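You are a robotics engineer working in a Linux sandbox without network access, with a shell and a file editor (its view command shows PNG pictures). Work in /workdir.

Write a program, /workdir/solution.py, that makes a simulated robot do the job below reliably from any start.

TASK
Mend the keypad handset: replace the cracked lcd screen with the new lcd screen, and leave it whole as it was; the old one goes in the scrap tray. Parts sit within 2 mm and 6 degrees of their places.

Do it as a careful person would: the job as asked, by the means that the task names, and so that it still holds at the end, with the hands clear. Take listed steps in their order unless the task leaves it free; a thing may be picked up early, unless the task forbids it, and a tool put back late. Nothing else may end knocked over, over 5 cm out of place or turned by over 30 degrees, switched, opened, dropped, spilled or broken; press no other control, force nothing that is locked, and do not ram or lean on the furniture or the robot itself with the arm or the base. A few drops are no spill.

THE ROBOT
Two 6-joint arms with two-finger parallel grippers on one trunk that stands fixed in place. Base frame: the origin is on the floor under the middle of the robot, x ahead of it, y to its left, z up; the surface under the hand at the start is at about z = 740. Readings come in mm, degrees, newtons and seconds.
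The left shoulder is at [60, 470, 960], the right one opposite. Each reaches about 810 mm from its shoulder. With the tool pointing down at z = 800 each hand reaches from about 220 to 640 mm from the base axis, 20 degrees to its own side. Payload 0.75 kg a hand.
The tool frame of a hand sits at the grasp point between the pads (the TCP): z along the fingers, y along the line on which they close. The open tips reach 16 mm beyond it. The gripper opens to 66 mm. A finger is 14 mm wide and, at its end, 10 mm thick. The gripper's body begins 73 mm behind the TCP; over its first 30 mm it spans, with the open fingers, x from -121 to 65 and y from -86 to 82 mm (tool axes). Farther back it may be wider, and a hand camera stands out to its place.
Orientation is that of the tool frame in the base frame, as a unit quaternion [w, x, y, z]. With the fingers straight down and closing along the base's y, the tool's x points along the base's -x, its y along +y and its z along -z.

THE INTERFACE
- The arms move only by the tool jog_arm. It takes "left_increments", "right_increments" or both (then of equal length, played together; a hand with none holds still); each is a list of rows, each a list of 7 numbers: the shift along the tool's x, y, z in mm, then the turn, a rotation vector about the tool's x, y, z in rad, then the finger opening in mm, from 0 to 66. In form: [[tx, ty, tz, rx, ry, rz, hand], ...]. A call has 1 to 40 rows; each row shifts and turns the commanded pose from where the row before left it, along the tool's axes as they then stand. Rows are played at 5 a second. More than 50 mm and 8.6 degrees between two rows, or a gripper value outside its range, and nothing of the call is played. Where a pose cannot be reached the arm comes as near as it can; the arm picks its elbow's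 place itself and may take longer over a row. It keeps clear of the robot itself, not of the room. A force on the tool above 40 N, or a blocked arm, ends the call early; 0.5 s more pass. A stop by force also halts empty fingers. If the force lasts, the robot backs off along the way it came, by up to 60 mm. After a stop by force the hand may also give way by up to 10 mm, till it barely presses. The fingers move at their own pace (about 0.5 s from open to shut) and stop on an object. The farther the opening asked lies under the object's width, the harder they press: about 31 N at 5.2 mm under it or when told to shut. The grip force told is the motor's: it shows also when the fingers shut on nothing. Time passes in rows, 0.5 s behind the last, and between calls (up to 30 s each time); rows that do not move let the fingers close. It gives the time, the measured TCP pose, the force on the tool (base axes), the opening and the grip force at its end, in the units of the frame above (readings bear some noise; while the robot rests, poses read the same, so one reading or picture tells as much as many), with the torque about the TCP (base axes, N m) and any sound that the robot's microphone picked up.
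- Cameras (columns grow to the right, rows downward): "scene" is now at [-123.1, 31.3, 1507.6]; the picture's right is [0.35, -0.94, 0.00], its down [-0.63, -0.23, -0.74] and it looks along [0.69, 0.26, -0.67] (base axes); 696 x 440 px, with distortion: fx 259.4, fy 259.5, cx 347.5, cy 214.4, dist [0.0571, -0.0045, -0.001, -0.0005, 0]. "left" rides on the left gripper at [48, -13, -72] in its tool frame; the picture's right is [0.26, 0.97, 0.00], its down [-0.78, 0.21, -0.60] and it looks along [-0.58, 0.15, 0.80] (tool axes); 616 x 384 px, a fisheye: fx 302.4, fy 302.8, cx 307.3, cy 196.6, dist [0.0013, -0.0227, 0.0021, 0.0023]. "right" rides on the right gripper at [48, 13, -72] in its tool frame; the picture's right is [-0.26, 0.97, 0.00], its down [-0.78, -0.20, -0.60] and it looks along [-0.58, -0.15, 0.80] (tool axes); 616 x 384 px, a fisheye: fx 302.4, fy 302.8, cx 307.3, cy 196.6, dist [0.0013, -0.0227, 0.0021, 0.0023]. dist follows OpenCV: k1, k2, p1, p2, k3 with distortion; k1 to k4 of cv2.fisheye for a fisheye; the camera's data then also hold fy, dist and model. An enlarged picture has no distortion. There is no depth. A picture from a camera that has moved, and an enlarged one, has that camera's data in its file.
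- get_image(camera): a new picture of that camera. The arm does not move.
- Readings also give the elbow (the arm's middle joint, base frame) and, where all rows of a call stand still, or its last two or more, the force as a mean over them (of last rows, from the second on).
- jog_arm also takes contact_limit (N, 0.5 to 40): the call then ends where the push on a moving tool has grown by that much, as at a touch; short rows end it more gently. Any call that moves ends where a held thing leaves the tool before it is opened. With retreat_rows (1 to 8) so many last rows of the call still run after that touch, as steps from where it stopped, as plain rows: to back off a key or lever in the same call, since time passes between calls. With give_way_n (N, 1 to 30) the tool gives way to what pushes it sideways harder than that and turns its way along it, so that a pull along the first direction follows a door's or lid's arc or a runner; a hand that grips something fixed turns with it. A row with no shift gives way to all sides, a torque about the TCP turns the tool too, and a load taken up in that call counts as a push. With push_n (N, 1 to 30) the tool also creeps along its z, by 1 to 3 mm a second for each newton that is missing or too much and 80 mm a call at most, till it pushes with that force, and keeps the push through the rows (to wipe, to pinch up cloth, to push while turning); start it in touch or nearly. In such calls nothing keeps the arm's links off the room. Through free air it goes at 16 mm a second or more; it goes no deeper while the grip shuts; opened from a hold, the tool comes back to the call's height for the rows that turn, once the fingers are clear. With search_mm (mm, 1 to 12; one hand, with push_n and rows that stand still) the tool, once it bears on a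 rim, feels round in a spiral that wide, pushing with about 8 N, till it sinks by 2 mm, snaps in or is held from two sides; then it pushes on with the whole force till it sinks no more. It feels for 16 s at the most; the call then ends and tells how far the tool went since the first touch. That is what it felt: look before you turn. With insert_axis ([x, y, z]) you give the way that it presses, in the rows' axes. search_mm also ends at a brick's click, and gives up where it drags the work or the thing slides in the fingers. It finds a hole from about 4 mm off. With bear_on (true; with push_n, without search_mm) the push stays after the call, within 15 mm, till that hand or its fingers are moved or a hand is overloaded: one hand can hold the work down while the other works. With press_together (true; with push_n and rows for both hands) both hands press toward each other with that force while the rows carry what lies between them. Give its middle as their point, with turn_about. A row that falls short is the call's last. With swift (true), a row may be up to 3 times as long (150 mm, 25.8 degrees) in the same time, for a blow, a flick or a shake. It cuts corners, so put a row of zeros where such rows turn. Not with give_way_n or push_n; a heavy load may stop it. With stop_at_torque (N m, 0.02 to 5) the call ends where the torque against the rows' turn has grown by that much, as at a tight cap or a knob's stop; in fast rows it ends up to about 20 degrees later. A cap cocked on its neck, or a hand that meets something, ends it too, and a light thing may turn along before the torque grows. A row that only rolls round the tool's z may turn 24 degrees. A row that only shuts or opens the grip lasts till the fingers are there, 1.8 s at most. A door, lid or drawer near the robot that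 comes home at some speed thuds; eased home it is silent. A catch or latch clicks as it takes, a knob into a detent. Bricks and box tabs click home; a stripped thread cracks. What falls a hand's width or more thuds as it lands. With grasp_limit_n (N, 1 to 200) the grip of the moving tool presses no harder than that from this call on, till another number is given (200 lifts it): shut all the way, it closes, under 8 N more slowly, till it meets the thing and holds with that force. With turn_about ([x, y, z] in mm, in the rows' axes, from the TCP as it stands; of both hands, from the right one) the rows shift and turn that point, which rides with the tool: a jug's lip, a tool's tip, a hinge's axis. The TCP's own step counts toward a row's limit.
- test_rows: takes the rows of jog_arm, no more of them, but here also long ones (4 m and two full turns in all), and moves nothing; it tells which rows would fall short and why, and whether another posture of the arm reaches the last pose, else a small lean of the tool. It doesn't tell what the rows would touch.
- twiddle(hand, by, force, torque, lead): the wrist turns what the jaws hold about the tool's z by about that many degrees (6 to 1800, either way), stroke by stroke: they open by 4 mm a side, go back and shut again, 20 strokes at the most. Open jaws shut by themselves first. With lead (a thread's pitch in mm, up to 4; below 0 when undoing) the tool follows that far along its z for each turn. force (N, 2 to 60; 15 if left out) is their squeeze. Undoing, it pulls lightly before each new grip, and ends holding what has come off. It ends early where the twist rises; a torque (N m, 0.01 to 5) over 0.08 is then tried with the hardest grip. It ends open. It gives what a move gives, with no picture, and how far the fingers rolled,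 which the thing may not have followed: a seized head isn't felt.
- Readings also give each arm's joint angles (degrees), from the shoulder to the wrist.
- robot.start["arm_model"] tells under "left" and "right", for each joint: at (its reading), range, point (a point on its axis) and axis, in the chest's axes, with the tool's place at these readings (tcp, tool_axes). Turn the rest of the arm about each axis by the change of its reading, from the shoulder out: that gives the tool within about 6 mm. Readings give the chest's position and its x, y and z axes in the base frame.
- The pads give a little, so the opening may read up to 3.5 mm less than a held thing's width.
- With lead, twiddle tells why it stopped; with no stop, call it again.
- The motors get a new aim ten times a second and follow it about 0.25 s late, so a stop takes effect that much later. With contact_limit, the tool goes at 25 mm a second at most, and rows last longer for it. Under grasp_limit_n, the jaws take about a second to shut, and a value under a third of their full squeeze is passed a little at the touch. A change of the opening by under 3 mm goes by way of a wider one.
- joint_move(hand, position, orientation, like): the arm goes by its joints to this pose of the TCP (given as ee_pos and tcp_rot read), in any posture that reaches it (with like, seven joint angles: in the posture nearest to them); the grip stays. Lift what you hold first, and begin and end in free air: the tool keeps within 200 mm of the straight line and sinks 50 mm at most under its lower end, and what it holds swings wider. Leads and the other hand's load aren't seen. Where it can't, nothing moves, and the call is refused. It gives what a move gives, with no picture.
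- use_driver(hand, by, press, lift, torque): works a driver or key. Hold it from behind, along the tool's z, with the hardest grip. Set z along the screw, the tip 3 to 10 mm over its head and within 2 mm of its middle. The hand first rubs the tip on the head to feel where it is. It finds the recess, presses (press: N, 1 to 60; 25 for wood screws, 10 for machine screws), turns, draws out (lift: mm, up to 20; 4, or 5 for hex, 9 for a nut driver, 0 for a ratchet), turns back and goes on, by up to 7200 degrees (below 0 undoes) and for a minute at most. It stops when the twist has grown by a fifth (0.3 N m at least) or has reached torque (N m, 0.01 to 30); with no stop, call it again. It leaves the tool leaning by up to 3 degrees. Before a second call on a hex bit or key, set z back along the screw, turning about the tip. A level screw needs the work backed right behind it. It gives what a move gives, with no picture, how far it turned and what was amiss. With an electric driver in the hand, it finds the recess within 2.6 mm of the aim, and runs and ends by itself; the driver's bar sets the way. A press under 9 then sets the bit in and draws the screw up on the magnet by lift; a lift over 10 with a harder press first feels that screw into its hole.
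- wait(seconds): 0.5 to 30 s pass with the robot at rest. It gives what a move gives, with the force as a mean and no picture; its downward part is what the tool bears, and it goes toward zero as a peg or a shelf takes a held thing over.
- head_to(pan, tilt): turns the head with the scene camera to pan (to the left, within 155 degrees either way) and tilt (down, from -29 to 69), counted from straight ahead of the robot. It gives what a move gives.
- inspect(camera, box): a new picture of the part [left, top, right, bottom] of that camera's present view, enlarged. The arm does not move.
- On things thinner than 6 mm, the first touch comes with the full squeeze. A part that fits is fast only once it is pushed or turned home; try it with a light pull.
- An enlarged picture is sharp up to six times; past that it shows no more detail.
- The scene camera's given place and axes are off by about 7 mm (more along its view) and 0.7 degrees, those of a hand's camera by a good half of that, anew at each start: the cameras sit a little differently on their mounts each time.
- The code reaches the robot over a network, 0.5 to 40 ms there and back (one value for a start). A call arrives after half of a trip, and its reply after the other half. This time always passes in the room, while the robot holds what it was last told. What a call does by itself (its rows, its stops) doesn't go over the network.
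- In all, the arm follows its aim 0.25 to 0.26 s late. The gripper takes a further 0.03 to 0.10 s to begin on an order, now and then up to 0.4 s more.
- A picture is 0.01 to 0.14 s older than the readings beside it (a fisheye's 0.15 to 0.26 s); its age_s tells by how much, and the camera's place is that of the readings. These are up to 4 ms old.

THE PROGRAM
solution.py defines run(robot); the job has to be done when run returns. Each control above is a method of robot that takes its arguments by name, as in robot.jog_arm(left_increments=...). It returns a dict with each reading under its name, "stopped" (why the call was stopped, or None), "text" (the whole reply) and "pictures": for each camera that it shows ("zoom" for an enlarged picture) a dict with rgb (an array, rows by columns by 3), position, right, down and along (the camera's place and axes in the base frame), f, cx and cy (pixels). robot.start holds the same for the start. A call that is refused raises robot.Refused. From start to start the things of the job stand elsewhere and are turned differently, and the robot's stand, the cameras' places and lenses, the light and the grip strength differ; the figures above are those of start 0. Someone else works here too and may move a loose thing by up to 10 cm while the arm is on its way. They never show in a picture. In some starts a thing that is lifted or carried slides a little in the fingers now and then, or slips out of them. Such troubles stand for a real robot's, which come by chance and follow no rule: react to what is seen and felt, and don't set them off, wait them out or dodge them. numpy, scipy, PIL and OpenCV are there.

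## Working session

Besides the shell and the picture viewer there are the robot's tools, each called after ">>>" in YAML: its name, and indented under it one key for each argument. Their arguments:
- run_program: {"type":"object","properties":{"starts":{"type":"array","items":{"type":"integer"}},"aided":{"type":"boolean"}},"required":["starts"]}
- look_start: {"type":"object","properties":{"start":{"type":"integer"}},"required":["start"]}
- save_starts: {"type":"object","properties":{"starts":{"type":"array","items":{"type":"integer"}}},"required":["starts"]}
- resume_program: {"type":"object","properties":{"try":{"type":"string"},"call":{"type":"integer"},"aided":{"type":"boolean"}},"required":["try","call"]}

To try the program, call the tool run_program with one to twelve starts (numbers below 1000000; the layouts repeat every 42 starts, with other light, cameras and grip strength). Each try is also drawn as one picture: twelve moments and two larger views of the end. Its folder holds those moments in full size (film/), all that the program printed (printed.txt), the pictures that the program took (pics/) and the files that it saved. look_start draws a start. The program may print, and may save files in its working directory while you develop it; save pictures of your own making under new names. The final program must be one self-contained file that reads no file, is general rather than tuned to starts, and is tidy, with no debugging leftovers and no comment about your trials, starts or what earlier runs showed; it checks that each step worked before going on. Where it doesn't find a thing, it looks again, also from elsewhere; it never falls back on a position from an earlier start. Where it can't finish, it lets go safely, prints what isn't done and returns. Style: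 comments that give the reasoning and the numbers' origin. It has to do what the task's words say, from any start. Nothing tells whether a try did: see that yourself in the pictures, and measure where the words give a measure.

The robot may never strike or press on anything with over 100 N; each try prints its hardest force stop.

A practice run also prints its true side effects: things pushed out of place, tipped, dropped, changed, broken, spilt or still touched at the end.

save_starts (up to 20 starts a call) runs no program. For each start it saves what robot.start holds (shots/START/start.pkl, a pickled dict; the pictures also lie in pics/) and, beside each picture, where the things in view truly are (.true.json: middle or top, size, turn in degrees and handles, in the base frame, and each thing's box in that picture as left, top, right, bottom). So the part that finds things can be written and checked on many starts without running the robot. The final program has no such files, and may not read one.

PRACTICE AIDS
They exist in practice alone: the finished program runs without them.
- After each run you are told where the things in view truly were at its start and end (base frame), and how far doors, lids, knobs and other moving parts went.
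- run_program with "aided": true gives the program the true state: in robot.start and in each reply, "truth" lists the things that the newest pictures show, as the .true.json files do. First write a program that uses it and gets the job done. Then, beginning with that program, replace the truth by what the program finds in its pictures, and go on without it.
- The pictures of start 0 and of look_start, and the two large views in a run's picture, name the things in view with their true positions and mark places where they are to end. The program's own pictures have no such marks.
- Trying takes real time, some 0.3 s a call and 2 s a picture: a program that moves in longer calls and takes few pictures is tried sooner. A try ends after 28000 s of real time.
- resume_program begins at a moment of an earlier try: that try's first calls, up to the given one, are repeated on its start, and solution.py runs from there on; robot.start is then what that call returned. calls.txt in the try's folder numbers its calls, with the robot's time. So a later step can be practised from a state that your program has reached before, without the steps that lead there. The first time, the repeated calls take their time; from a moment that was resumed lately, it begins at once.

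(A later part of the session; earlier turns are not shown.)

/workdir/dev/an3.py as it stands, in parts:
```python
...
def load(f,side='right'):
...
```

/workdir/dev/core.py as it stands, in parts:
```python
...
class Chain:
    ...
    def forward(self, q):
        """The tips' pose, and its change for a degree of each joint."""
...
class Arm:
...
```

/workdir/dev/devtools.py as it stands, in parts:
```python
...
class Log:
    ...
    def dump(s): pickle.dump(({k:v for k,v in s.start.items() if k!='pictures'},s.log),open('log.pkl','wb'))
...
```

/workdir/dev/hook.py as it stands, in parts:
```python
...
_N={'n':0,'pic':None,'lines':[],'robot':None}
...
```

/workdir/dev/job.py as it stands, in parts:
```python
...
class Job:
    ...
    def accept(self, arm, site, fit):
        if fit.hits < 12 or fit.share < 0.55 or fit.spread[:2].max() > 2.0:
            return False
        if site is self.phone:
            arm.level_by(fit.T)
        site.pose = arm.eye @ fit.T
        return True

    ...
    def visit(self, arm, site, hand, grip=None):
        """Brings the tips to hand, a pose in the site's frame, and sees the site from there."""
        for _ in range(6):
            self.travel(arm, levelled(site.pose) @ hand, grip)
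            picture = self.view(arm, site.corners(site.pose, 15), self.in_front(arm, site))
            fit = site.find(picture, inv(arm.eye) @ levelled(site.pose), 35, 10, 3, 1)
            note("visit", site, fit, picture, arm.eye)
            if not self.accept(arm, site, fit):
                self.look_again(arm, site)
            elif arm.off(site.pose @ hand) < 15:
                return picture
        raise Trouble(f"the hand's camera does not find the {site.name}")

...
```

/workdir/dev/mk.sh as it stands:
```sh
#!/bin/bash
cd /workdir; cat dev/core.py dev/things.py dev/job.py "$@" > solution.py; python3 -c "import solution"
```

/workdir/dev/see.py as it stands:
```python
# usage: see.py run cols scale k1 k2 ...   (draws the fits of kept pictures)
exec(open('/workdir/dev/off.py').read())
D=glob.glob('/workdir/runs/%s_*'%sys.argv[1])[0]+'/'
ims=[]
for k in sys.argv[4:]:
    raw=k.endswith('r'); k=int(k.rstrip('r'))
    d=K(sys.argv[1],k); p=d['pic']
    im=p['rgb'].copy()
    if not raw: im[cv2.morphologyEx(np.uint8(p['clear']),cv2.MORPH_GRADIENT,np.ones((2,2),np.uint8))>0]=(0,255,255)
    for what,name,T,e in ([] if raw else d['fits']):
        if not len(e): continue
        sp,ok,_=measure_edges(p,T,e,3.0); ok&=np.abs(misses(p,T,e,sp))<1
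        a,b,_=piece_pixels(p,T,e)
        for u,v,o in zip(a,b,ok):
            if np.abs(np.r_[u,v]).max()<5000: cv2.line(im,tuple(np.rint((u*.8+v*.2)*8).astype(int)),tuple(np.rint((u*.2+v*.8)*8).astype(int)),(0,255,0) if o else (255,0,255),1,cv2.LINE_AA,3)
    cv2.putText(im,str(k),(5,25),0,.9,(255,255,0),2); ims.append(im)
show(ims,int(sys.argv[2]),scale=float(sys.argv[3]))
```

>>> run_program:
  starts: [2]
  aided: true

```text
start 2: the program ran to its end; ended at 134 s after 74 calls; force stops 0; side effects: kp bezel is still touched; picture: runs/011_start2/film.png
truly, at the start (base frame, mm): new lcd screen middle [298.0, -186.0, 755.0], turned -107.0 degrees; keypad phone middle [365.0, -50.0, 767.0], turned -90.0 degrees; keypad middle [337.0, -50.0, 774.0], turned -90.0 degrees; screen bezel middle [389.0, -50.0, 773.0], turned -90.0 degrees; phone front middle [365.0, -50.0, 772.0], turned -90.0 degrees; cracked lcd screen middle [389.0, -50.0, 772.0], turned -90.0 degrees; scrap top [403.0, 137.0, 744.0], turned -127.0 degrees; spare screen board middle [332.0, -225.0, 750.0], turned -107.0 degrees; scrap tray middle [403.0, 137.0, 751.0], turned -127.0 degrees; phone holder middle [365.0, -50.0, 753.0], turned -90.0 degrees; keypad phone leaflet middle [700.0, -173.0, 873.0], turned -73.0 degrees; pressure plate middle [465.0, -533.0, 757.0], turned -90.0 degrees; replacement screen middle [305.0, -533.0, 754.0], turned -90.0 degrees; phone board middle [385.0, -625.0, 746.0], turned -90.0 degrees; foam pad middle [465.0, -625.0, 755.0], turned -90.0 degrees; purple phone middle [305.0, -625.0, 757.0], turned -90.0 degrees
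truly, at the end (base frame, mm): new lcd screen middle [298.0, -186.0, 755.0], turned -107.0 degrees; keypad phone middle [365.0, -50.0, 767.0], turned -90.0 degrees; keypad middle [337.0, -50.0, 774.0], turned -90.0 degrees; screen bezel middle [363.0, -53.0, 794.0], turned -89.0 degrees; phone front middle [323.0, -260.0, 757.0], turned -107.0 degrees; cracked lcd screen middle [389.0, -50.0, 772.0], turned -90.0 degrees; scrap top [403.0, 137.0, 744.0], turned -127.0 degrees; phone holder middle [365.0, -50.0, 753.0], turned -90.0 degrees; spare screen board middle [332.0, -225.0, 750.0], turned -107.0 degrees; scrap tray middle [403.0, 137.0, 751.0], turned -127.0 degrees; folded blue t-shirt middle [405.0, 546.0, 769.0], turned -89.0 degrees; folded blue t-shirt middle [411.0, 538.0, 749.0], turned -91.0 degrees; keypad phone leaflet middle [700.0, -173.0, 873.0], turned -73.0 degrees
~~~~~^^
  File "solution.py", line 985, in mend
    self.park(right, pose(40, 28, -5))
    ~~~~~~~~~^^^^^^^^^^^^^^^^^^^^^^^^^
  File "solution.py", line 903, in park
    self.visit(arm, self.board, pose(*place[:2, 3], 42) @ inv(part.held))
    ~~~~~~~~~~^^^^^^^^^^^^^^^^^^^^^^^^^^^^^^^^^^^^^^^^^^^^^^^^^^^^^^^^^^^
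  File "solution.py", line 830, in visit
    raise Trouble(f"the hand's camera does not find the {site.name}")
<run_path>.Trouble: the hand's camera does not find the spare screen board
```

```bash
cd /workdir; grep -v "^ " runs/011_start2/notes.txt | cut -c1-130 | head -40; python3 dev/see.py 011 3 0.7 7 12 13
```

```text
4 k1 spot phone holder 121/135+0 [364.44 -36.59 769.71 0.13 0.33 0.24]
4 k1 spot spare screen board 62/62+0 [331.27 -209.68 749.57 0.15 0.45 -16.13]
4 k1 spot scrap tray 19/38+0 [397.79 148.98 744.00 0.00 -0.01 -36.59]
10 k2 meet phone holder 112/132+0 [362.30 -55.93 770.21 -0.22 2.27 -0.96]
12 k3 visit phone holder 128/138+0 [365.53 -54.13 771.03 0.13 -0.35 -1.00]
12   lean 4.25 [0.00 0.00 0.00 -0.06 -1.93 0.01] [0.90 -17.61 1.33]
14 k4 lying front 90/96+0 [0.04 0.07 -0.04 -0.07 -0.13 -0.03]
16 k5 lying front 76/93+0 [1.18 1.24 0.12 0.16 -0.29 -0.06]
19   at grip [0.12 -0.29 -0.00 -0.22 -0.16 0.32]
21   gripped [0.62 -1.34 0.19 -0.39 -0.18 0.32] 49.1
22      >> heard: pop
25 k6 held front 88/96+0 [-0.87 -1.45 0.33 -0.24 0.58 0.05]
25 k6 visit spare screen board 26/26+0 [332.10 -228.81 750.74 -0.16 -0.25 -18.33]
29   parked [-0.13 -0.91 -0.26 -0.19 0.11 -0.17]
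33 k7 lying front 76/93+0 [-38.80 -209.45 -15.80 -0.45 -0.19 -17.41]
36 k8 lying bezel 67/67+0 [23.85 0.43 0.24 0.10 -0.08 -0.00]
38 k9 lying bezel 67/67+0 [23.88 0.36 0.37 0.08 -0.04 -0.06]
40   at grip [-0.02 0.16 0.45 -0.06 -0.04 0.18]
42   gripped [0.08 0.25 0.55 -0.04 -0.05 0.18] 39.8
43      >> heard: pop
46 k10 held bezel 64/67+0 [-0.17 0.15 -0.24 -0.07 -0.10 -0.01]
46 k10 visit spare screen board 18/18+0 [331.43 -227.70 750.62 -0.05 0.11 -18.16]
49 k11 spot spare screen board 59/62+0 [335.04 -229.90 750.66 0.00 -0.56 -17.05]
51 k12 held bezel 64/67+0 [0.01 0.00 -0.07 0.07 -0.06 0.06]
51 k12 visit spare screen board 18/18+0 [331.21 -227.70 750.49 0.02 0.11 -18.10]
54 k13 spot spare screen board 61/62+0 [335.44 -229.98 750.19 0.22 0.52 -16.89]
56 k14 held bezel 65/67+0 [-0.01 0.01 0.00 -0.06 -0.02 -0.02]
56 k14 visit spare screen board 18/18+0 [332.00 -227.56 749.58 0.01 0.16 -18.09]
59 k15 spot spare screen board 60/62+0 [334.25 -229.70 750.05 0.13 -0.57 -16.80]
61 k16 held bezel 64/67+0 [-0.03 -0.02 -0.01 0.02 0.06 0.01]
61 k16 visit spare screen board 17/17+0 [330.98 -227.99 749.97 -0.04 0.12 -18.16]
64 k17 spot spare screen board 56/62+0 [336.02 -229.89 749.62 0.15 0.48 -17.01]
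66 k18 held bezel 65/67+0 [0.01 0.01 -0.04 -0.02 -0.02 0.00]
66 k18 visit spare screen board 17/17+0 [332.46 -227.66 748.98 0.01 0.15 -18.08]
69 k19 spot spare screen board 57/62+0 [336.06 -230.39 749.18 0.26 0.31 -16.58]
71 k20 held bezel 64/67+0 [-0.05 -0.01 0.03 0.03 0.03 0.01]
71 k20 visit spare screen board 17/17+0 [332.39 -227.59 749.03 0.02 0.13 -18.12]
74 k21 spot spare screen board 59/62+0 [336.48 -230.37 748.67 0.32 0.31 -16.70]
Traceback (most recent call last):
<run_path>.Trouble: the hand's camera does not find the spare screen board
```

View /tmp/m.png

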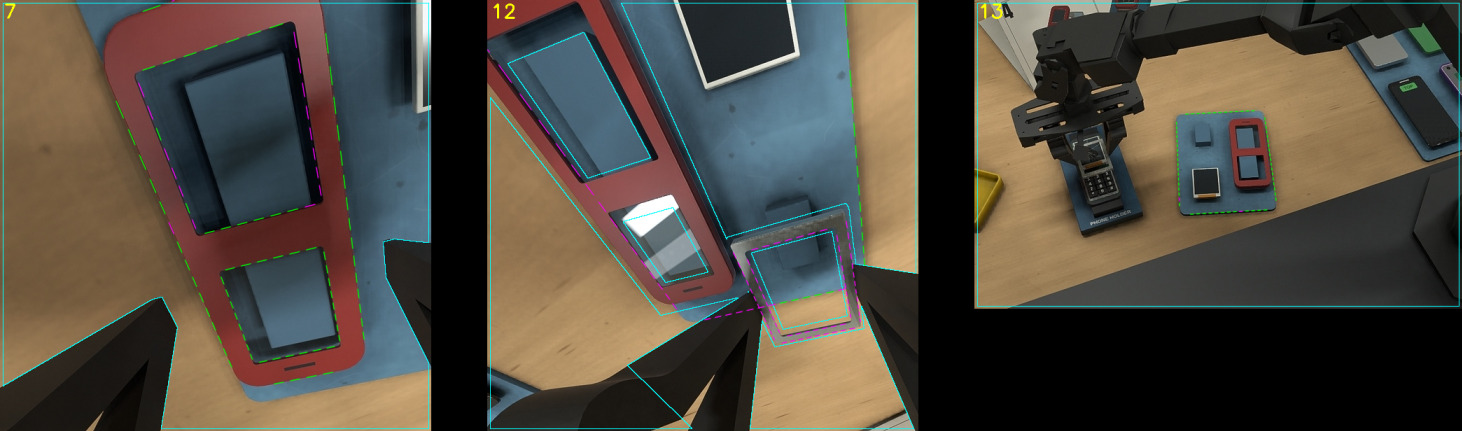

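```bash
cd /workdir; python3 dev/see.py 011 3 1 4 5 6
```

```text
(no output)
```

View /tmp/m.png

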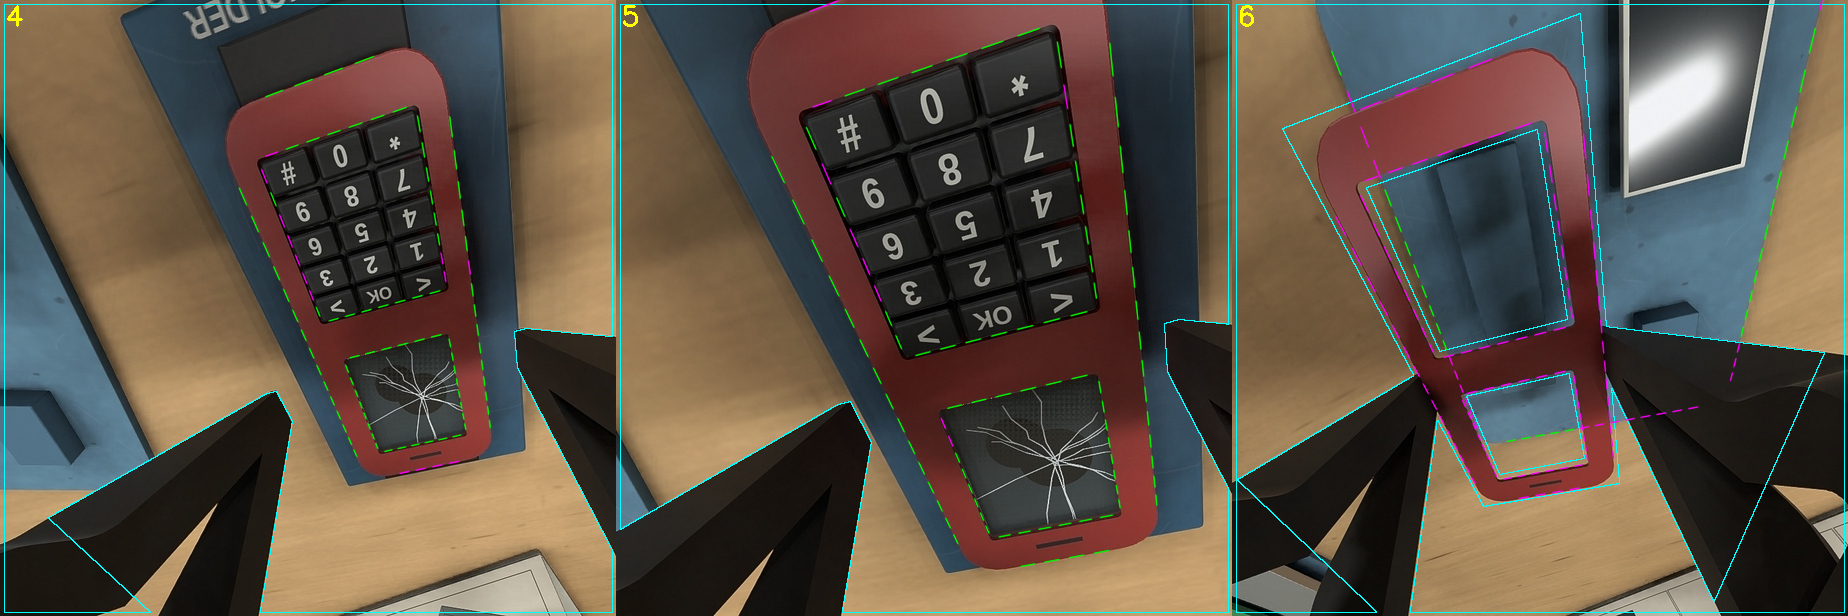

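```bash
cd /workdir; sed -i 's/fit.spread\[:2\].max() > 2.0/fit.spread[:2].max() > 3.0/; s/levelled(site.pose), 35, 10, 3, 1)/levelled(site.pose), 35, 10, 2.5, 0.6)/' dev/job.py; dev/mk.sh dev/hook.py
```

```text
(no output)
```

>>> run_program:
  starts: [2]
  aided: true

```text
start 2: the program ran to its end; ended at 354 s after 191 calls; force stops 0; side effects: none; picture: runs/012_start2/film.png
truly, at the start (base frame, mm): new lcd screen middle [298.0, -186.0, 755.0], turned -107.0 degrees; keypad phone middle [365.0, -50.0, 767.0], turned -90.0 degrees; keypad middle [337.0, -50.0, 774.0], turned -90.0 degrees; screen bezel middle [389.0, -50.0, 773.0], turned -90.0 degrees; phone front middle [365.0, -50.0, 772.0], turned -90.0 degrees; cracked lcd screen middle [389.0, -50.0, 772.0], turned -90.0 degrees; scrap top [403.0, 137.0, 744.0], turned -127.0 degrees; spare screen board middle [332.0, -225.0, 750.0], turned -107.0 degrees; scrap tray middle [403.0, 137.0, 751.0], turned -127.0 degrees; phone holder middle [365.0, -50.0, 753.0], turned -90.0 degrees; keypad phone leaflet middle [700.0, -173.0, 873.0], turned -73.0 degrees; pressure plate middle [465.0, -533.0, 757.0], turned -90.0 degrees; replacement screen middle [305.0, -533.0, 754.0], turned -90.0 degrees; phone board middle [385.0, -625.0, 746.0], turned -90.0 degrees; foam pad middle [465.0, -625.0, 755.0], turned -90.0 degrees; purple phone middle [305.0, -625.0, 757.0], turned -90.0 degrees
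truly, at the end (base frame, mm): new lcd screen middle [389.0, -50.0, 772.0], turned -90.0 degrees; keypad phone middle [365.0, -50.0, 767.0], turned -90.0 degrees; keypad middle [337.0, -50.0, 774.0], turned -90.0 degrees; screen bezel middle [389.0, -50.0, 773.0], turned -90.0 degrees; phone front middle [365.0, -50.0, 772.0], turned -90.0 degrees; cracked lcd screen middle [409.0, 146.0, 746.0], turned -16.0 degrees; scrap top [403.0, 137.0, 744.0], turned -127.0 degrees; spare screen board middle [332.0, -225.0, 750.0], turned -107.0 degrees; replacement screen middle [305.0, -533.0, 754.0], turned -90.0 degrees; folded blue t-shirt middle [405.0, 546.0, 769.0], turned -89.0 degrees; scrap tray middle [403.0, 137.0, 751.0], turned -127.0 degrees; folded blue t-shirt middle [411.0, 538.0, 749.0], turned -91.0 degrees; pressure plate middle [465.0, -533.0, 757.0], turned -90.0 degrees; phone holder middle [365.0, -50.0, 753.0], turned -90.0 degrees; purple phone middle [305.0, -625.0, 757.0], turned -90.0 degrees; phone board middle [385.0, -625.0, 746.0], turned -90.0 degrees
```

```bash
cd /workdir; tail -n +21 runs/012_start2/notes.txt | cut -c1-110 | grep -v "glance\|held" | head -120
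```

```text
49 k10 visit spare screen board 18/18+0 [331.70 -227.96 750.35 -0.06 0.04 -17.99]
51   parked [0.83 0.70 0.14 0.19 -0.00 0.05]
55 k11 lying bezel 65/67+0 [15.50 -158.52 -25.67 -0.36 -0.25 -16.99]
58 k12 lying cracked screen 71/71+0 [23.40 0.62 0.31 0.12 0.12 0.06]
60 k13 lying cracked screen 70/71+0 [23.41 0.53 0.57 0.04 0.17 -0.06]
66   at grip [1.47 1.43 0.91 0.31 -0.33 0.12]
68   gripped [0.31 0.14 0.72 0.00 -0.00 0.07] 34.9
74 k14 visit scrap tray 27/28+0 [410.96 141.43 742.67 0.29 0.62 -37.28]
81 k15 visit scrap tray 26/29+0 [403.07 131.98 743.68 0.39 0.28 -36.86]
83 k16 visit scrap tray 37/37+0 [404.75 132.05 742.15 0.13 1.01 -37.18]
83 k16 lying cracked screen 61/61+0 [41.88 195.14 -28.17 1.59 0.35 74.74]
83   in tray [-0.65 9.82 0.79 0.72 0.06 111.13]
85 k17 lying new screen 71/71+0 [-66.10 -136.93 -17.22 -0.60 -0.09 -17.32]
87 k18 lying new screen 71/71+0 [-65.81 -136.93 -17.22 -0.72 -0.08 -17.41]
89 k19 lying new screen 71/71+0 [-65.65 -136.34 -17.10 -0.65 -0.24 -17.47]
94   at grip [-0.37 -0.30 0.30 -0.04 0.01 0.35]
96   gripped [-0.38 -1.50 0.69 -0.38 0.05 -0.07] 34.8
101 k20 visit phone holder 56/56+136 [365.32 -53.86 771.20 0.04 0.10 -0.79]
103   grip [0.53 0.14 1.88 -0.05 175.88 -1.10]
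109   hover [2.49 2.27 5.96 0.59 -0.09 -0.27]
110   down [2.20 1.23 1.66 0.46 -0.29 -0.20] [4.30 4.70 8.60]
111   wiggled [2.19 1.34 1.64 0.53 -0.67 0.08] [2.10 1.60 7.20]
112   wiggled [2.18 1.19 1.63 0.88 -0.96 0.12] [6.50 5.80 8.70]
113   wiggled [1.22 -0.11 1.53 0.78 -1.07 0.18] [0.90 0.50 6.70]
114   wiggled [0.98 -0.40 1.01 0.82 -1.24 0.20] [4.50 5.70 7.40]
115   at [0.81 -0.17 0.95 0.66 -1.89 0.28]
121   hover [0.66 0.84 3.16 0.26 -0.09 -0.06]
122   down [0.16 -0.01 0.36 0.13 -0.16 0.06] [-1.40 -2.50 6.40]
123   at [0.31 -0.26 0.06 0.13 -0.09 -0.03]
127 k24 lying new screen 71/71+0 [24.13 -0.20 0.25 -0.01 0.10 -0.03]
129 k25 lying bezel 67/67+0 [15.58 -158.79 -26.07 -0.41 -0.38 -16.96]
131 k26 lying bezel 67/67+0 [15.98 -158.80 -25.59 -0.48 -0.33 -17.15]
140   at grip [-1.00 -1.11 -1.15 -0.16 0.32 -0.04]
142   gripped [-0.77 -0.98 -0.96 -0.12 0.27 -0.04] 39.7
147 k27 visit phone holder 51/52+137 [365.28 -53.90 771.36 -0.01 -0.06 -0.79]
149   grip [-1.01 0.18 1.37 0.04 175.85 0.58]
155   hover [1.16 -0.08 3.55 -0.14 -0.46 0.28]
156      >> heard: snap
156   down [0.27 -0.19 -0.03 -0.15 -0.17 0.16] [-4.20 -4.20 2.20]
157   at [-0.04 0.06 -0.06 0.07 -0.43 0.23]
161 k30 lying bezel 57/67+0 [23.84 0.09 0.15 -0.02 -0.03 0.24]
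163 k31 lying front 73/96+0 [-40.50 -209.55 -16.05 0.30 -1.50 -17.35]
165 k32 lying front 77/93+0 [-40.34 -209.56 -15.82 -0.54 -0.20 -17.65]
167   at grip [-0.61 0.53 -0.16 0.16 0.11 0.08]
169   gripped [-0.71 0.24 0.13 0.11 0.15 0.07] 49.2
174 k33 visit phone holder 27/29+137 [365.59 -54.58 771.46 -0.14 0.05 -0.89]
176   grip [-0.79 0.32 1.66 0.15 176.36 1.43]
182   hover [0.34 -0.04 4.32 -0.03 -0.05 -0.01]
183   down [-0.26 -0.11 1.01 0.18 -0.08 -0.07] [-5.20 -6.40 7.30]
184      >> heard: snap
184   wiggled [0.26 0.09 -0.08 0.20 -0.13 -0.14] [-0.50 -1.40 7.80]
185   at [0.05 0.03 0.01 0.21 -0.13 -0.06]
189 k36 lying front 87/95+0 [-0.00 0.00 -0.08 -0.24 -0.07 -0.04]
```

```bash
cd /workdir; cat >> dev/hook.py <<'E'
        pickle.dump(_J,open('joints.pkl','wb'))
_J=[]
_rj=Arm.run_joints
def _rj2(s,path,free=True,rest=True,**o):
    q0=s.q.copy(); lag=s.lag.copy()
    try: _rj(s,path,free,rest,**o)
    finally: _J.append(dict(call=len(_N['robot'].log),side=s.side,q0=q0,path=np.array(path),q=s.q.copy(),lag=lag,free=free,rest=rest,J=s.chain.forward(s.q)[1],load=s.load and s.load.name))
Arm.run_joints=_rj2
E
dev/mk.sh dev/hook.py
```

```text
(no output)
```

>>> run_program:
  starts: [0,1,5,16]
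  aided: true

```text
start 0: the program ran to its end; ended at 327 s after 178 calls; force stops 0; side effects: none; picture: runs/013_start0/film.png
truly, at the start (base frame, mm): new lcd screen middle [358.0, -122.0, 755.0], turned -104.0 degrees; keypad middle [387.0, 0.0, 774.0], turned -90.0 degrees; phone front middle [415.0, 0.0, 772.0], turned -90.0 degrees; cracked lcd screen middle [439.0, 0.0, 772.0], turned -90.0 degrees; scrap top [416.0, 205.0, 744.0], turned -59.0 degrees; spare screen board middle [394.0, -160.0, 750.0], turned -104.0 degrees; scrap tray middle [416.0, 205.0, 751.0], turned -59.0 degrees; phone holder middle [415.0, 0.0, 753.0], turned -90.0 degrees; keypad phone leaflet middle [668.0, 77.0, 873.0], turned -74.0 degrees; replacement screen middle [355.0, -483.0, 754.0], turned -90.0 degrees
truly, at the end (base frame, mm): new lcd screen middle [439.0, 0.0, 772.0], turned -90.0 degrees; keypad phone middle [415.0, 0.0, 767.0], turned -90.0 degrees; keypad middle [387.0, 0.0, 774.0], turned -90.0 degrees; screen bezel middle [439.0, 0.0, 773.0], turned -90.0 degrees; phone front middle [415.0, 0.0, 773.0], turned -90.0 degrees; cracked lcd screen middle [416.0, 204.0, 746.0], turned -127.0 degrees; scrap top [416.0, 205.0, 744.0], turned -59.0 degrees; replacement screen middle [355.0, -483.0, 754.0], turned -90.0 degrees; scrap tray middle [416.0, 205.0, 751.0], turned -59.0 degrees; spare screen board middle [393.0, -160.0, 750.0], turned -104.0 degrees; purple phone middle [355.0, -575.0, 757.0], turned -90.0 degrees; pressure plate middle [515.0, -483.0, 757.0], turned -90.0 degrees; phone board middle [435.0, -575.0, 746.0], turned -90.0 degrees; folded blue t-shirt middle [455.0, 596.0, 769.0], turned -89.0 degrees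; folded blue t-shirt middle [461.0, 588.0, 749.0], turned -91.0 degrees; foam pad middle [515.0, -575.0, 755.0], turned -90.0 degrees

start 1: the program ran to its end; ended at 99 s after 52 calls; force stops 0; side effects: none; picture: runs/013_start1/film.png
truly, at the start (base frame, mm): new lcd screen middle [429.0, -179.0, 755.0], turned -99.0 degrees; keypad middle [437.0, -50.0, 774.0], turned -90.0 degrees; phone front middle [465.0, -50.0, 772.0], turned -90.0 degrees; cracked lcd screen middle [489.0, -50.0, 772.0], turned -90.0 degrees; scrap top [496.0, 109.0, 744.0], turned -61.0 degrees; spare screen board middle [468.0, -214.0, 750.0], turned -99.0 degrees; phone holder middle [465.0, -50.0, 753.0], turned -90.0 degrees; scrap tray middle [496.0, 109.0, 751.0], turned -61.0 degrees; replacement screen middle [405.0, -533.0, 754.0], turned -90.0 degrees
truly, at the end (base frame, mm): new lcd screen middle [429.0, -179.0, 755.0], turned -99.0 degrees; keypad phone middle [465.0, -50.0, 767.0], turned -90.0 degrees; keypad middle [437.0, -50.0, 774.0], turned -90.0 degrees; screen bezel middle [489.0, -50.0, 773.0], turned -90.0 degrees; phone front middle [464.0, -249.0, 757.0], turned -99.0 degrees; cracked lcd screen middle [489.0, -50.0, 772.0], turned -90.0 degrees; scrap top [496.0, 109.0, 744.0], turned -61.0 degrees; phone holder middle [465.0, -50.0, 753.0], turned -90.0 degrees; scrap tray middle [496.0, 109.0, 751.0], turned -61.0 degrees; spare screen board middle [468.0, -214.0, 750.0], turned -99.0 degrees; keypad phone leaflet middle [748.0, 3.0, 873.0], turned -90.0 degrees; folded blue t-shirt middle [505.0, 546.0, 769.0], turned -89.0 degrees; folded blue t-shirt middle [511.0, 538.0, 749.0], turned -91.0 degrees
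^^^^^^^^^^^^^^^
  File "solution.py", line 1052, in _rj2
    try: _rj(s,path,free,rest,**o)
         ~~~^^^^^^^^^^^^^^^^^^^^^^
  File "solution.py", line 431, in run_joints
    self.send(aims, **options)
    ~~~~~~~~~^^^^^^^^^^^^^^^^^
  File "solution.py", line 423, in send
    raise Trouble(f"the {self.side} arm was stopped: {reply['stopped']}")
<run_path>.Trouble: the right arm was stopped: stopped in row 5 (right hand): the held thing left the tool; the commanded pose is now the measured one

start 5: the program ran to its end; ended at 141 s after 74 calls; force stops 0; side effects: none; picture: runs/013_start5/film.png
truly, at the start (base frame, mm): new lcd screen middle [374.0, -130.0, 755.0], turned -70.0 degrees; keypad phone middle [365.0, 50.0, 767.0], turned -90.0 degrees; keypad middle [337.0, 50.0, 774.0], turned -90.0 degrees; screen bezel middle [389.0, 50.0, 773.0], turned -90.0 degrees; phone front middle [365.0, 50.0, 772.0], turned -90.0 degrees; cracked lcd screen middle [389.0, 50.0, 772.0], turned -90.0 degrees; scrap top [365.0, 198.0, 744.0], turned -130.0 degrees; scrap tray middle [365.0, 198.0, 751.0], turned -130.0 degrees; spare screen board middle [425.0, -141.0, 750.0], turned -70.0 degrees; phone holder middle [365.0, 50.0, 753.0], turned -90.0 degrees; keypad phone leaflet middle [676.0, 100.0, 873.0], turned -85.0 degrees; replacement screen middle [305.0, -433.0, 754.0], turned -90.0 degrees; folded blue t-shirt middle [405.0, 646.0, 769.0], turned -89.0 degrees; folded blue t-shirt middle [411.0, 638.0, 749.0], turned -91.0 degrees; pressure plate middle [465.0, -433.0, 757.0], turned -90.0 degrees
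truly, at the end (base frame, mm): new lcd screen middle [374.0, -130.0, 755.0], turned -70.0 degrees; keypad phone middle [365.0, 49.0, 767.0], turned -90.0 degrees; keypad middle [337.0, 49.0, 774.0], turned -90.0 degrees; screen bezel middle [453.0, -100.0, 747.0], turned -69.0 degrees; phone front middle [436.0, -173.0, 757.0], turned -70.0 degrees; cracked lcd screen middle [364.0, 193.0, 746.0], turned -126.0 degrees; scrap top [365.0, 198.0, 744.0], turned -130.0 degrees; scrap tray middle [365.0, 198.0, 751.0], turned -130.0 degrees; phone holder middle [365.0, 49.0, 753.0], turned -90.0 degrees; replacement screen middle [305.0, -433.0, 754.0], turned -90.0 degrees; pressure plate middle [465.0, -433.0, 757.0], turned -90.0 degrees; purple phone middle [305.0, -525.0, 757.0], turned -90.0 degrees; keypad phone leaflet middle [676.0, 100.0, 873.0], turned -85.0 degrees; phone board middle [385.0, -525.0, 746.0], turned -90.0 degrees; spare screen board middle [425.0, -141.0, 750.0], turned -70.0 degrees; foam pad middle [465.0, -525.0, 755.0], turned -90.0 degrees
^^^^^^^^^^^^^^^^
  File "solution.py", line 1052, in _rj2
    try: _rj(s,path,free,rest,**o)
         ~~~^^^^^^^^^^^^^^^^^^^^^^
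  File "solution.py", line 431, in run_joints
    self.send(aims, **options)
    ~~~~~~~~~^^^^^^^^^^^^^^^^^
  File "solution.py", line 423, in send
    raise Trouble(f"the {self.side} arm was stopped: {reply['stopped']}")
<run_path>.Trouble: the left arm was stopped: stopped in row 12 (left hand): the held thing left the tool; the commanded pose is now the measured one

start 16: the program ran to its end; ended at 103 s after 55 calls; force stops 0; side effects: kp board is still touched; picture: runs/013_start16/film.png
truly, at the start (base frame, mm): new lcd screen middle [320.0, -89.0, 755.0], turned -106.0 degrees; keypad middle [387.0, 50.0, 774.0], turned -90.0 degrees; phone front middle [415.0, 50.0, 772.0], turned -90.0 degrees; cracked lcd screen middle [439.0, 50.0, 772.0], turned -90.0 degrees; scrap top [375.0, 229.0, 744.0], turned -85.0 degrees; spare screen board middle [354.0, -128.0, 750.0], turned -106.0 degrees; scrap tray middle [375.0, 229.0, 751.0], turned -85.0 degrees; phone holder middle [415.0, 50.0, 753.0], turned -90.0 degrees
truly, at the end (base frame, mm): new lcd screen middle [320.0, -88.0, 755.0], turned -105.0 degrees; keypad phone middle [415.0, 50.0, 767.0], turned -90.0 degrees; keypad middle [387.0, 50.0, 774.0], turned -90.0 degrees; screen bezel middle [402.0, -110.0, 747.0], turned -106.0 degrees; phone front middle [346.0, -160.0, 757.0], turned -106.0 degrees; cracked lcd screen middle [439.0, 50.0, 772.0], turned -90.0 degrees; scrap top [375.0, 229.0, 744.0], turned -85.0 degrees; spare screen board middle [355.0, -127.0, 750.0], turned -106.0 degrees; phone holder middle [415.0, 50.0, 753.0], turned -90.0 degrees; scrap tray middle [375.0, 229.0, 751.0], turned -85.0 degrees; replacement screen middle [355.0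, -433.0, 754.0], turned -90.0 degrees; pressure plate middle [515.0, -433.0, 757.0], turned -90.0 degrees; keypad phone leaflet middle [703.0, 55.0, 873.0], turned -99.0 degrees; phone board middle [435.0, -525.0, 746.0], turned -90.0 degrees; folded blue t-shirt middle [455.0, 646.0, 769.0], turned -89.0 degrees; purple phone middle [355.0, -525.0, 757.0], turned -90.0 degrees
^^^^^^^^^^^^^^
  File "solution.py", line 1052, in _rj2
    try: _rj(s,path,free,rest,**o)
         ~~~^^^^^^^^^^^^^^^^^^^^^^
  File "solution.py", line 431, in run_joints
    self.send(aims, **options)
    ~~~~~~~~~^^^^^^^^^^^^^^^^^
  File "solution.py", line 423, in send
    raise Trouble(f"the {self.side} arm was stopped: {reply['stopped']}")
<run_path>.Trouble: the right arm was stopped: stopped in row 10 (right hand): the held thing left the tool; the commanded pose is now the measured one
```

```bash
cd /workdir; for s in 1 5 16; do echo "== $s"; grep -E "^[0-9]" runs/013_start$s/notes.txt | tail -n 9 | cut -c1-120; done; echo == 0; grep -E "^[0-9]" runs/013_start0/notes.txt | tail -n 16 | cut -c1-120
```

```text
== 1
29 k6 held front 88/96+0 [-0.08 -0.20 -0.12 0.08 0.29 0.03]
29 k6 visit spare screen board 25/25+0 [468.37 -214.76 751.07 -0.14 -0.40 -11.66]
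32   parked [0.52 -0.76 -0.49 0.11 0.11 -0.21]
36 k7 lying front 75/92+0 [5.54 -199.72 -15.60 -0.24 -0.35 -10.33]
39 k8 lying bezel 67/67+0 [23.81 0.79 0.10 0.07 -0.02 0.10]
41 k9 lying bezel 67/67+0 [23.96 0.86 0.10 0.14 -0.06 -0.05]
49   at grip [1.07 0.72 1.03 0.03 -0.34 0.15]
51   gripped [1.90 -0.19 2.15 0.01 -0.23 -0.03] 39.5
52      >> stopped in row 5 (right hand): the held thing left the tool; the commanded pose is now the measured one
== 5
47 k10 visit spare screen board 25/25+0 [423.22 -142.17 747.02 0.91 -0.05 16.88]
49   parked [0.95 -0.99 2.36 -0.06 -0.15 0.05]
53 k11 lying bezel 67/67+0 [95.54 -144.07 -25.30 0.79 0.14 20.31]
61 k12 meet phone holder 81/83+0 [375.11 50.37 770.79 2.69 -3.35 -2.88]
63 k13 lying cracked screen 71/71+0 [22.05 0.78 1.31 0.29 -0.22 -0.28]
65 k14 lying cracked screen 71/71+0 [21.66 0.48 1.31 0.18 -0.08 -0.48]
68   at grip [-0.04 0.43 -0.45 0.14 -0.11 -0.20]
70   gripped [0.41 -0.82 0.06 -0.08 -0.34 -0.30] 34.9
74      >> stopped in row 12 (left hand): the held thing left the tool; the commanded pose is now the measured one
== 16
39 k8 lying bezel 58/67+0 [22.07 -0.19 0.24 -0.03 -0.16 -0.05]
41 k9 lying bezel 66/67+0 [22.29 0.18 0.08 0.00 -0.25 0.07]
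47   at grip [0.01 0.85 -0.20 0.46 0.07 -0.08]
48      >> heard: snap
49   gripped [-0.63 0.48 0.79 0.31 0.16 -0.35] 39.8
50      >> heard: pop
53 k10 held bezel 65/67+0 [0.03 0.36 -0.03 0.02 -0.41 -0.20]
53 k10 visit spare screen board 13/13+0 [358.13 -124.49 753.36 0.05 -0.06 -15.75]
55      >> stopped in row 10 (right hand): the held thing left the tool; the commanded pose is now the measured one
== 0
154   at grip [-0.32 -0.14 -0.34 -0.05 0.07 0.10]
156   gripped [-0.76 -0.47 -0.13 -0.15 0.18 0.08] 49.2
161 k32 held front 83/92+0 [-0.90 -0.76 0.02 -0.20 0.44 -0.12]
161 k32 visit phone holder 28/36+121 [411.20 8.75 771.32 0.06 0.26 0.36]
163 k33 held front 76/92+0 [0.00 0.02 0.24 0.46 -0.15 0.01]
163 k33 glance phone holder 25/31+119 [411.92 9.57 771.78 0.16 -0.13 0.53]
163   grip [0.69 0.13 1.84 -0.46 167.40 -1.55]
169   hover [0.47 0.35 4.04 0.12 -0.03 0.14]
170   down [0.05 -0.32 1.23 0.16 0.06 -0.19] [-3.90 -6.20 5.60]
171      >> heard: snap
171   wiggled [-0.06 0.10 0.34 -0.09 -0.31 -0.02] [1.30 3.00 8.00]
172 k34 held front 70/92+0 [-0.10 -0.04 0.09 -0.68 1.64 -0.04]
172 k34 glance phone holder 25/25+132 [411.39 9.19 771.42 -0.13 0.17 0.51]
172   at [0.36 0.40 0.79 -0.64 1.15 -0.07]
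176 k35 glance phone holder 81/130+126 [411.60 8.94 771.47 0.04 -0.04 0.46]
176 k35 lying front 74/92+0 [0.75 0.42 0.52 -2.78 1.20 -0.20]
```

```bash
cd /workdir; cat > dev/an4.py <<'E'
import pickle,sys,numpy as np
np.set_printoptions(linewidth=200,formatter={'float':lambda x:'%5.2f'%x})
J=pickle.load(open(sys.argv[1]+'/joints.pkl','rb'))
for j in J:
    if int(sys.argv[2])<=j['call']<=int(sys.argv[3]):
        last=j['path'][-1]-(j['path'][-2] if len(j['path'])>1 else j['q0'])
        e=j['q']-j['path'][-1]
        print(j['call'],len(j['path']),'want',last[[0,1,2,4]],'err',e[[0,1,2,4]],'mm',(j['J']@e)[:3],'lag',j['lag'][[1,2,4]].ravel())
E
python3 dev/an4.py runs/013_start1 36 52; echo; python3 dev/an4.py runs/013_start0 86 170 | cut -c1-150
```

```text
37 4 want [ 0.00 -0.16 -0.05  0.22] err [-0.01  0.08 -0.03  0.32] mm [-1.13 -0.48 -0.59] lag [-0.32  0.72  0.06  0.42 -0.15  0.36]
38 11 want [ 0.20  0.95 -1.88  0.92] err [-0.02  0.82 -1.38  1.00] mm [ 1.39 -1.01 -1.25] lag [-0.34  0.73  0.07  0.42 -0.23  0.34]
40 3 want [ 0.03  0.30  0.68 -1.13] err [-0.06 -0.13  0.38 -0.59] mm [ 1.95 -0.82 -0.46] lag [-1.12  0.72  1.04  0.42 -1.18  0.34]
42 1 want [ 0.06  0.35 -0.42  0.42] err [-0.03 -0.32  0.32 -0.51] mm [ 0.69  1.20  1.76] lag [-1.05  0.72  0.84  0.38 -0.87  0.30]
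43 1 want [-0.03  0.32 -0.33  0.51] err [-0.04 -0.26  0.10 -0.02] mm [ 0.53  0.04  2.16] lag [-0.94  0.72  0.73  0.40 -0.71  0.32]
44 4 want [ 0.03  0.20  0.03 -0.18] err [-0.08  0.22 -0.16 -0.17] mm [ 1.50 -0.49 -1.35] lag [-0.87  0.72  0.70  0.41 -0.70  0.33]
45 1 want [ 0.13 -0.18  0.18  0.11] err [ 0.09  0.05  0.22 -0.20] mm [-1.14  0.47 -1.65] lag [-0.92  0.72  0.70  0.41 -0.66  0.31]
46 1 want [-0.11 -0.05 -0.22  0.20] err [ 0.02 -0.02 -0.85  0.13] mm [ 2.80  2.38  4.86] lag [-0.93  0.73  0.64  0.39 -0.62  0.32]
47 1 want [ 0.03  0.00  0.85 -0.13] err [-0.01  0.04 -0.49  0.47] mm [ 0.32  0.37  2.09] lag [-0.93  0.73  0.83  0.33 -0.64  0.32]
48 1 want [ 0.00  0.00  0.49 -0.47] err [ 0.01  0.02 -0.56  0.23] mm [ 1.13  1.43  2.79] lag [-0.93  0.73  0.93  0.37 -0.73  0.35]
49 1 want [-0.03 -0.03  0.56 -0.23] err [-0.01  0.03 -0.24 -0.05] mm [ 1.07  0.71  1.03] lag [-0.93  0.73  1.04  0.41 -0.76  0.37]
52 5 want [ 0.00 -0.12 -0.08  0.19] err [ 0.05  0.49  0.03 -0.31] mm [-1.43  0.67 -5.27] lag [-0.93  0.73  1.08  0.43 -0.76  0.37]

87 4 want [-0.00 -0.27 -0.01  0.28] err [-0.01  0.06 -0.08  0.09] mm [ 0.06 -0.01 -0.20] lag [-0.20  0.75 -0.05  0.54 -0.04  0.10]
88 3 want [-0.00 -0.86 -0.11  0.96] err [ 0.01 -0.14 -0.14 -0.06] mm [ 1.59 -0.63  1.70] lag [-0.23  0.76 -0.05  0.54 -0.08  0.10]
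89 3 want [-0.01 -0.42 -0.05  0.55] err [ 0.10 -0.10 -0.05 -0.13] mm [ 0.42 -1.32  1.10] lag [-0.18  0.75  0.03  0.53 -0.06  0.10]
91 7 want [-0.00 -0.17 -0.13  0.29] err [-0.02 -0.07 -0.01 -0.16] mm [ 1.28  0.40  0.71] lag [-0.14  0.75  0.05  0.53 -0.02  0.10]
92 8 want [-0.27 -0.83  0.19  0.80] err [-0.34 -0.65  0.57 -0.58] mm [ 0.08  1.89  0.23] lag [-0.11  0.75  0.06  0.53  0.05  0.11]
93 14 want [ 0.17  0.68 -0.67  0.06] err [ 0.13  0.82 -0.68  0.36] mm [ 1.49  0.60 -3.29] lag [ 0.65  0.79 -0.71  0.49  0.17  0.25]
95 4 want [-0.07  0.74  0.30 -1.17] err [ 0.22  0.22 -0.43  0.14] mm [-0.58  2.76  0.00] lag [-0.14  0.79 -0.06  0.48 -0.17  0.25]
97 1 want [-0.29  0.00  0.44 -0.40] err [-0.05 -0.00  0.02 -0.10] mm [ 0.67 -0.15  0.01] lag [-0.25  0.79  0.18  0.52 -0.24  0.25]
98 3 want [ 0.04  0.28  0.01 -0.24] err [-0.06  0.03  0.01 -0.18] mm [ 0.15  0.37 -0.29] lag [-0.25  0.79  0.17  0.52 -0.21  0.25]
101 5 want [-0.00 -0.20 -0.01  0.20] err [-0.02 -0.07  0.06 -0.09] mm [ 0.33 -0.00  0.40] lag [-0.26  0.79  0.17  0.52 -0.16  0.24]
102 2 want [ 0.04 -0.78 -0.13  0.83] err [-0.03 -0.12 -0.20 -0.18] mm [ 1.64  1.81  1.92] lag [-0.26  0.79  0.17  0.52 -0.16  0.24]
103 4 want [-0.00 -0.16 -0.04  0.19] err [-0.01 -0.02 -0.19  0.02] mm [ 1.07  0.83  1.11] lag [-0.22  0.77  0.24  0.50 -0.11  0.26]
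104 8 want [-0.02  0.94 -1.84  0.84] err [ 0.03  0.38 -0.70  1.01] mm [-1.41 -0.70 -0.59] lag [-0.21  0.77  0.30  0.49 -0.12  0.26]
106 3 want [ 0.25  1.07 -0.98 -0.40] err [ 0.05  0.25 -0.04 -0.15] mm [ 0.56 -0.36 -2.14] lag [-0.57  0.77  0.97  0.49 -1.05  0.25]
108 1 want [-0.09 -0.07  0.40 -0.38] err [-0.08  0.04  0.29 -0.78] mm [ 2.10  0.16 -1.47] lag [-0.70  0.77  0.99  0.49 -0.97  0.24]
109 1 want [ 0.08 -0.04 -0.29  0.78] err [-0.02 -0.01  0.37 -0.68] mm [ 0.77  0.37 -1.48] lag [-0.72  0.77  0.87  0.45 -0.71  0.21]
110 1 want [ 0.06  0.00 -0.36  0.68] err [ 0.00  0.04 -0.13  0.10] mm [ 0.31 -0.03  0.33] lag [-0.71  0.77  0.78  0.48 -0.53  0.26]
111 1 want [ 0.02  0.00  0.13 -0.10] err [ 0.04 -0.05  0.34 -0.17] mm [-0.65 -0.61 -1.21] lag [-0.71  0.77  0.81  0.47 -0.55  0.25]
112 1 want [-0.01  0.04 -0.34  0.17] err [-0.02  0.02 -0.23 -0.05] mm [ 0.88  0.91  1.12] lag [-0.71  0.77  0.72  0.43 -0.51  0.24]
113 1 want [-0.08  0.00  0.21  0.05] err [ 0.05  0.02  0.06 -0.01] mm [ 0.06 -0.35 -0.40] lag [-0.71  0.77  0.76  0.42 -0.51  0.24]
114 3 want [-0.01  0.11  0.02 -0.15] err [ 0.04 -0.16  0.11 -0.06] mm [-0.28  0.46  1.11] lag [-0.71  0.77  0.75  0.41 -0.50  0.24]
117 4 want [-0.00 -0.17 -0.06  0.23] err [-0.02  0.20  0.28 -0.42] mm [-0.54 -0.28 -3.60] lag [-0.71  0.77  0.75  0.41 -0.50  0.24]
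118 3 want [-0.00 -0.50 -0.32  0.80] err [ 0.02  0.38 -0.19  0.30] mm [-0.90 -0.97 -3.10] lag [-0.77  0.78  0.69  0.43 -0.44  0.26]
120 8 want [-0.29 -0.39  0.72 -0.32] err [-0.06 -0.67  0.78 -0.52] mm [-1.19 -0.76  2.14] lag [-0.87  0.80  0.74  0.42 -0.49  0.25]
122 6 want [ 0.01  0.83 -0.04 -0.69] err [-0.08  0.17 -0.25  0.06] mm [ 0.55  0.44 -0.54] lag [-0.25  0.79  0.00  0.42 -0.02  0.24]
124 4 want [ 0.03  0.26 -0.02 -0.23] err [-0.10 -0.04  0.01  0.08] mm [ 0.00 -0.57  0.12] lag [-0.34  0.78  0.00  0.42 -0.05  0.24]
125 1 want [ 0.03  0.09 -0.03 -0.14] err [-0.01  0.01 -0.01 -0.02] mm [ 0.24 -0.03  0.01] lag [-0.33  0.78  0.00  0.42 -0.07  0.24]
128 5 want [-0.00 -0.19 -0.01  0.19] err [ 0.00  0.01 -0.05 -0.09] mm [ 0.09  0.72  0.11] lag [-0.33  0.78  0.00  0.42 -0.07  0.24]
129 2 want [ 0.03 -0.81 -0.00  0.84] err [ 0.01 -0.11 -0.01  0.07] mm [ 0.39 -0.11  1.01] lag [-0.33  0.78  0.00  0.42 -0.07  0.24]
130 5 want [-0.00 -0.14 -0.04  0.17] err [ 0.04  0.14 -0.08 -0.04] mm [ 0.02  0.44 -0.77] lag [-0.30  0.77  0.00  0.42 -0.09  0.24]
131 8 want [ 0.19  0.87 -1.71  0.80] err [-0.02 -0.07 -0.73  0.56] mm [ 1.59  0.78  4.64] lag [-0.34  0.78  0.05  0.41 -0.08  0.24]
133 3 want [-0.05  0.46  0.48 -0.96] err [-0.00  0.34  0.17 -0.04] mm [-0.94 -1.48 -4.52] lag [-0.28  0.78  0.74  0.41 -0.58  0.24]
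135 1 want [ 0.01  0.30 -0.72  0.51] err [ 0.05  0.19 -0.13  0.24] mm [-0.52 -0.58 -1.28] lag [-0.45  0.78  0.65  0.40 -0.56  0.23]
136 1 want [-0.02 -0.18  0.14 -0.24] err [ 0.01 -0.08  0.48 -0.50] mm [-0.08 -0.24 -1.49] lag [-0.52  0.78  0.70  0.39 -0.64  0.22]
137 1 want [ 0.02  0.09 -0.47  0.50] err [ 0.10  0.35 -0.41  0.20] mm [-0.05  0.36 -1.39] lag [-0.49  0.77  0.56  0.35 -0.51  0.19]
138 1 want [-0.03 -0.34  0.42 -0.20] err [ 0.03  0.28 -0.14 -0.13] mm [ 0.18  0.25 -2.08] lag [-0.57  0.75  0.66  0.32 -0.55  0.18]
139 1 want [-0.11 -0.29  0.12  0.13] err [ 0.12  0.29  0.12 -0.40] mm [-0.12  0.20 -3.28] lag [-0.63  0.78  0.69  0.33 -0.52  0.17]
140 1 want [-0.12 -0.29 -0.12  0.40] err [ 0.02  0.27 -0.30  0.09] mm [-0.11  0.43 -1.28] lag [-0.69  0.80  0.67  0.32 -0.46  0.20]
141 2 want [-0.01  0.04  0.21 -0.28] err [ 0.03  0.06 -0.34  0.37] mm [-0.11  0.30  1.11] lag [-0.73  0.82  0.73  0.30 -0.47  0.19]
144 4 want [-0.00 -0.17 -0.07  0.23] err [ 0.00  0.13  0.06  0.17] mm [-0.85 -1.04 -1.81] lag [-0.73  0.82  0.73  0.30 -0.47  0.19]
145 3 want [-0.00 -0.49 -0.34  0.81] err [ 0.02  0.37  0.32 -0.54] mm [-0.99 -0.04 -5.49] lag [-0.76  0.82  0.71  0.30 -0.50  0.18]
147 10 want [-0.24 -0.45  0.80 -0.35] err [ 0.03 -0.85  0.46 -0.31] mm [-0.68  0.79  4.33] lag [-0.83  0.84  0.65  0.32 -0.41  0.20]
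149 5 want [ 0.01  0.95 -0.05 -0.70] err [-0.03  0.33  0.14 -0.04] mm [-0.67 -1.93 -2.86] lag [-0.01  0.84  0.20  0.32 -0.11  0.20]
151 1 want [ 0.09 -0.06 -0.06 -0.31] err [-0.02 -0.16 -0.15 -0.05] mm [ 0.95  1.50  1.78] lag [-0.19  0.81  0.12  0.33 -0.09  0.20]
152 1 want [-0.04  0.16  0.13  0.05] err [-0.00 -0.01  0.15  0.05] mm [-1.30 -0.67 -0.64] lag [-0.13  0.80  0.18  0.32 -0.07  0.20]
153 1 want [-0.07  0.00 -0.17 -0.05] err [-0.07  0.01  0.12 -0.23] mm [-0.29 -0.08 -0.59] lag [-0.13  0.80  0.13  0.31 -0.09  0.20]
154 3 want [ 0.05  0.30 -0.02 -0.22] err [ 0.00  0.10  0.02 -0.06] mm [-0.32 -0.14 -0.84] lag [-0.13  0.80  0.11  0.32 -0.04  0.19]
157 5 want [-0.00 -0.22 -0.02  0.22] err [ 0.02 -0.12 -0.04 -0.30] mm [ 0.85  1.63  1.10] lag [-0.15  0.80  0.11  0.32 -0.03  0.19]
158 2 want [-0.01 -0.87 -0.10  1.05] err [ 0.03 -0.19  0.14 -0.08] mm [-0.62  0.28  0.76] lag [-0.15  0.80  0.11  0.32 -0.03  0.19]
159 4 want [-0.00 -0.16 -0.04  0.19] err [-0.03 -0.07  0.25 -0.26] mm [-0.17 -0.66 -0.43] lag [-0.10  0.78  0.06  0.32 -0.01  0.19]
160 10 want [ 0.15  0.83 -1.63  0.76] err [ 0.08  0.39 -0.00  0.33] mm [-1.27 -1.86 -4.03] lag [-0.08  0.78  0.06  0.32  0.05  0.21]
162 2 want [-0.03  0.45  0.33 -1.28] err [-0.02 -0.08 -0.06 -0.08] mm [ 0.60  0.62  1.16] lag [-0.45  0.78  0.06  0.32 -0.26  0.21]
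164 1 want [ 0.02  0.89 -0.82  0.38] err [-0.04 -0.03 -0.13  0.07] mm [ 0.55  0.18  0.93] lag [-0.42  0.78  0.09  0.33 -0.22  0.20]
165 1 want [ 0.03  0.00  0.12 -0.07] err [-0.03  0.02 -0.16 -0.26] mm [ 1.16  1.26  0.76] lag [-0.41  0.78  0.14  0.32 -0.24  0.20]
166 1 want [ 0.04  0.00  0.16  0.26] err [-0.01  0.01 -0.15  0.04] mm [ 0.64  0.35  0.78] lag [-0.41  0.78  0.18  0.33 -0.17  0.18]
167 1 want [ 0.03  0.00  0.16 -0.04] err [-0.02 -0.11  0.19 -0.32] mm [ 0.61  0.29  0.35] lag [-0.41  0.78  0.21  0.34 -0.18  0.18]
168 1 want [ 0.05  0.11 -0.18  0.32] err [-0.06  0.03 -0.22 -0.03] mm [ 0.87  0.75  0.84] lag [-0.41  0.78  0.18  0.33 -0.18  0.18]
169 1 want [ 0.03 -0.03  0.21  0.03] err [-0.03  0.05  0.01 -0.22] mm [ 0.47  0.35 -0.46] lag [-0.42  0.78  0.23  0.31 -0.18  0.18]
170 4 want [ 0.01  0.11  0.03 -0.10] err [-0.06 -0.33  0.21  0.04] mm [ 0.05 -0.33  2.23] lag [-0.42  0.78  0.22  0.31 -0.18  0.18]
```

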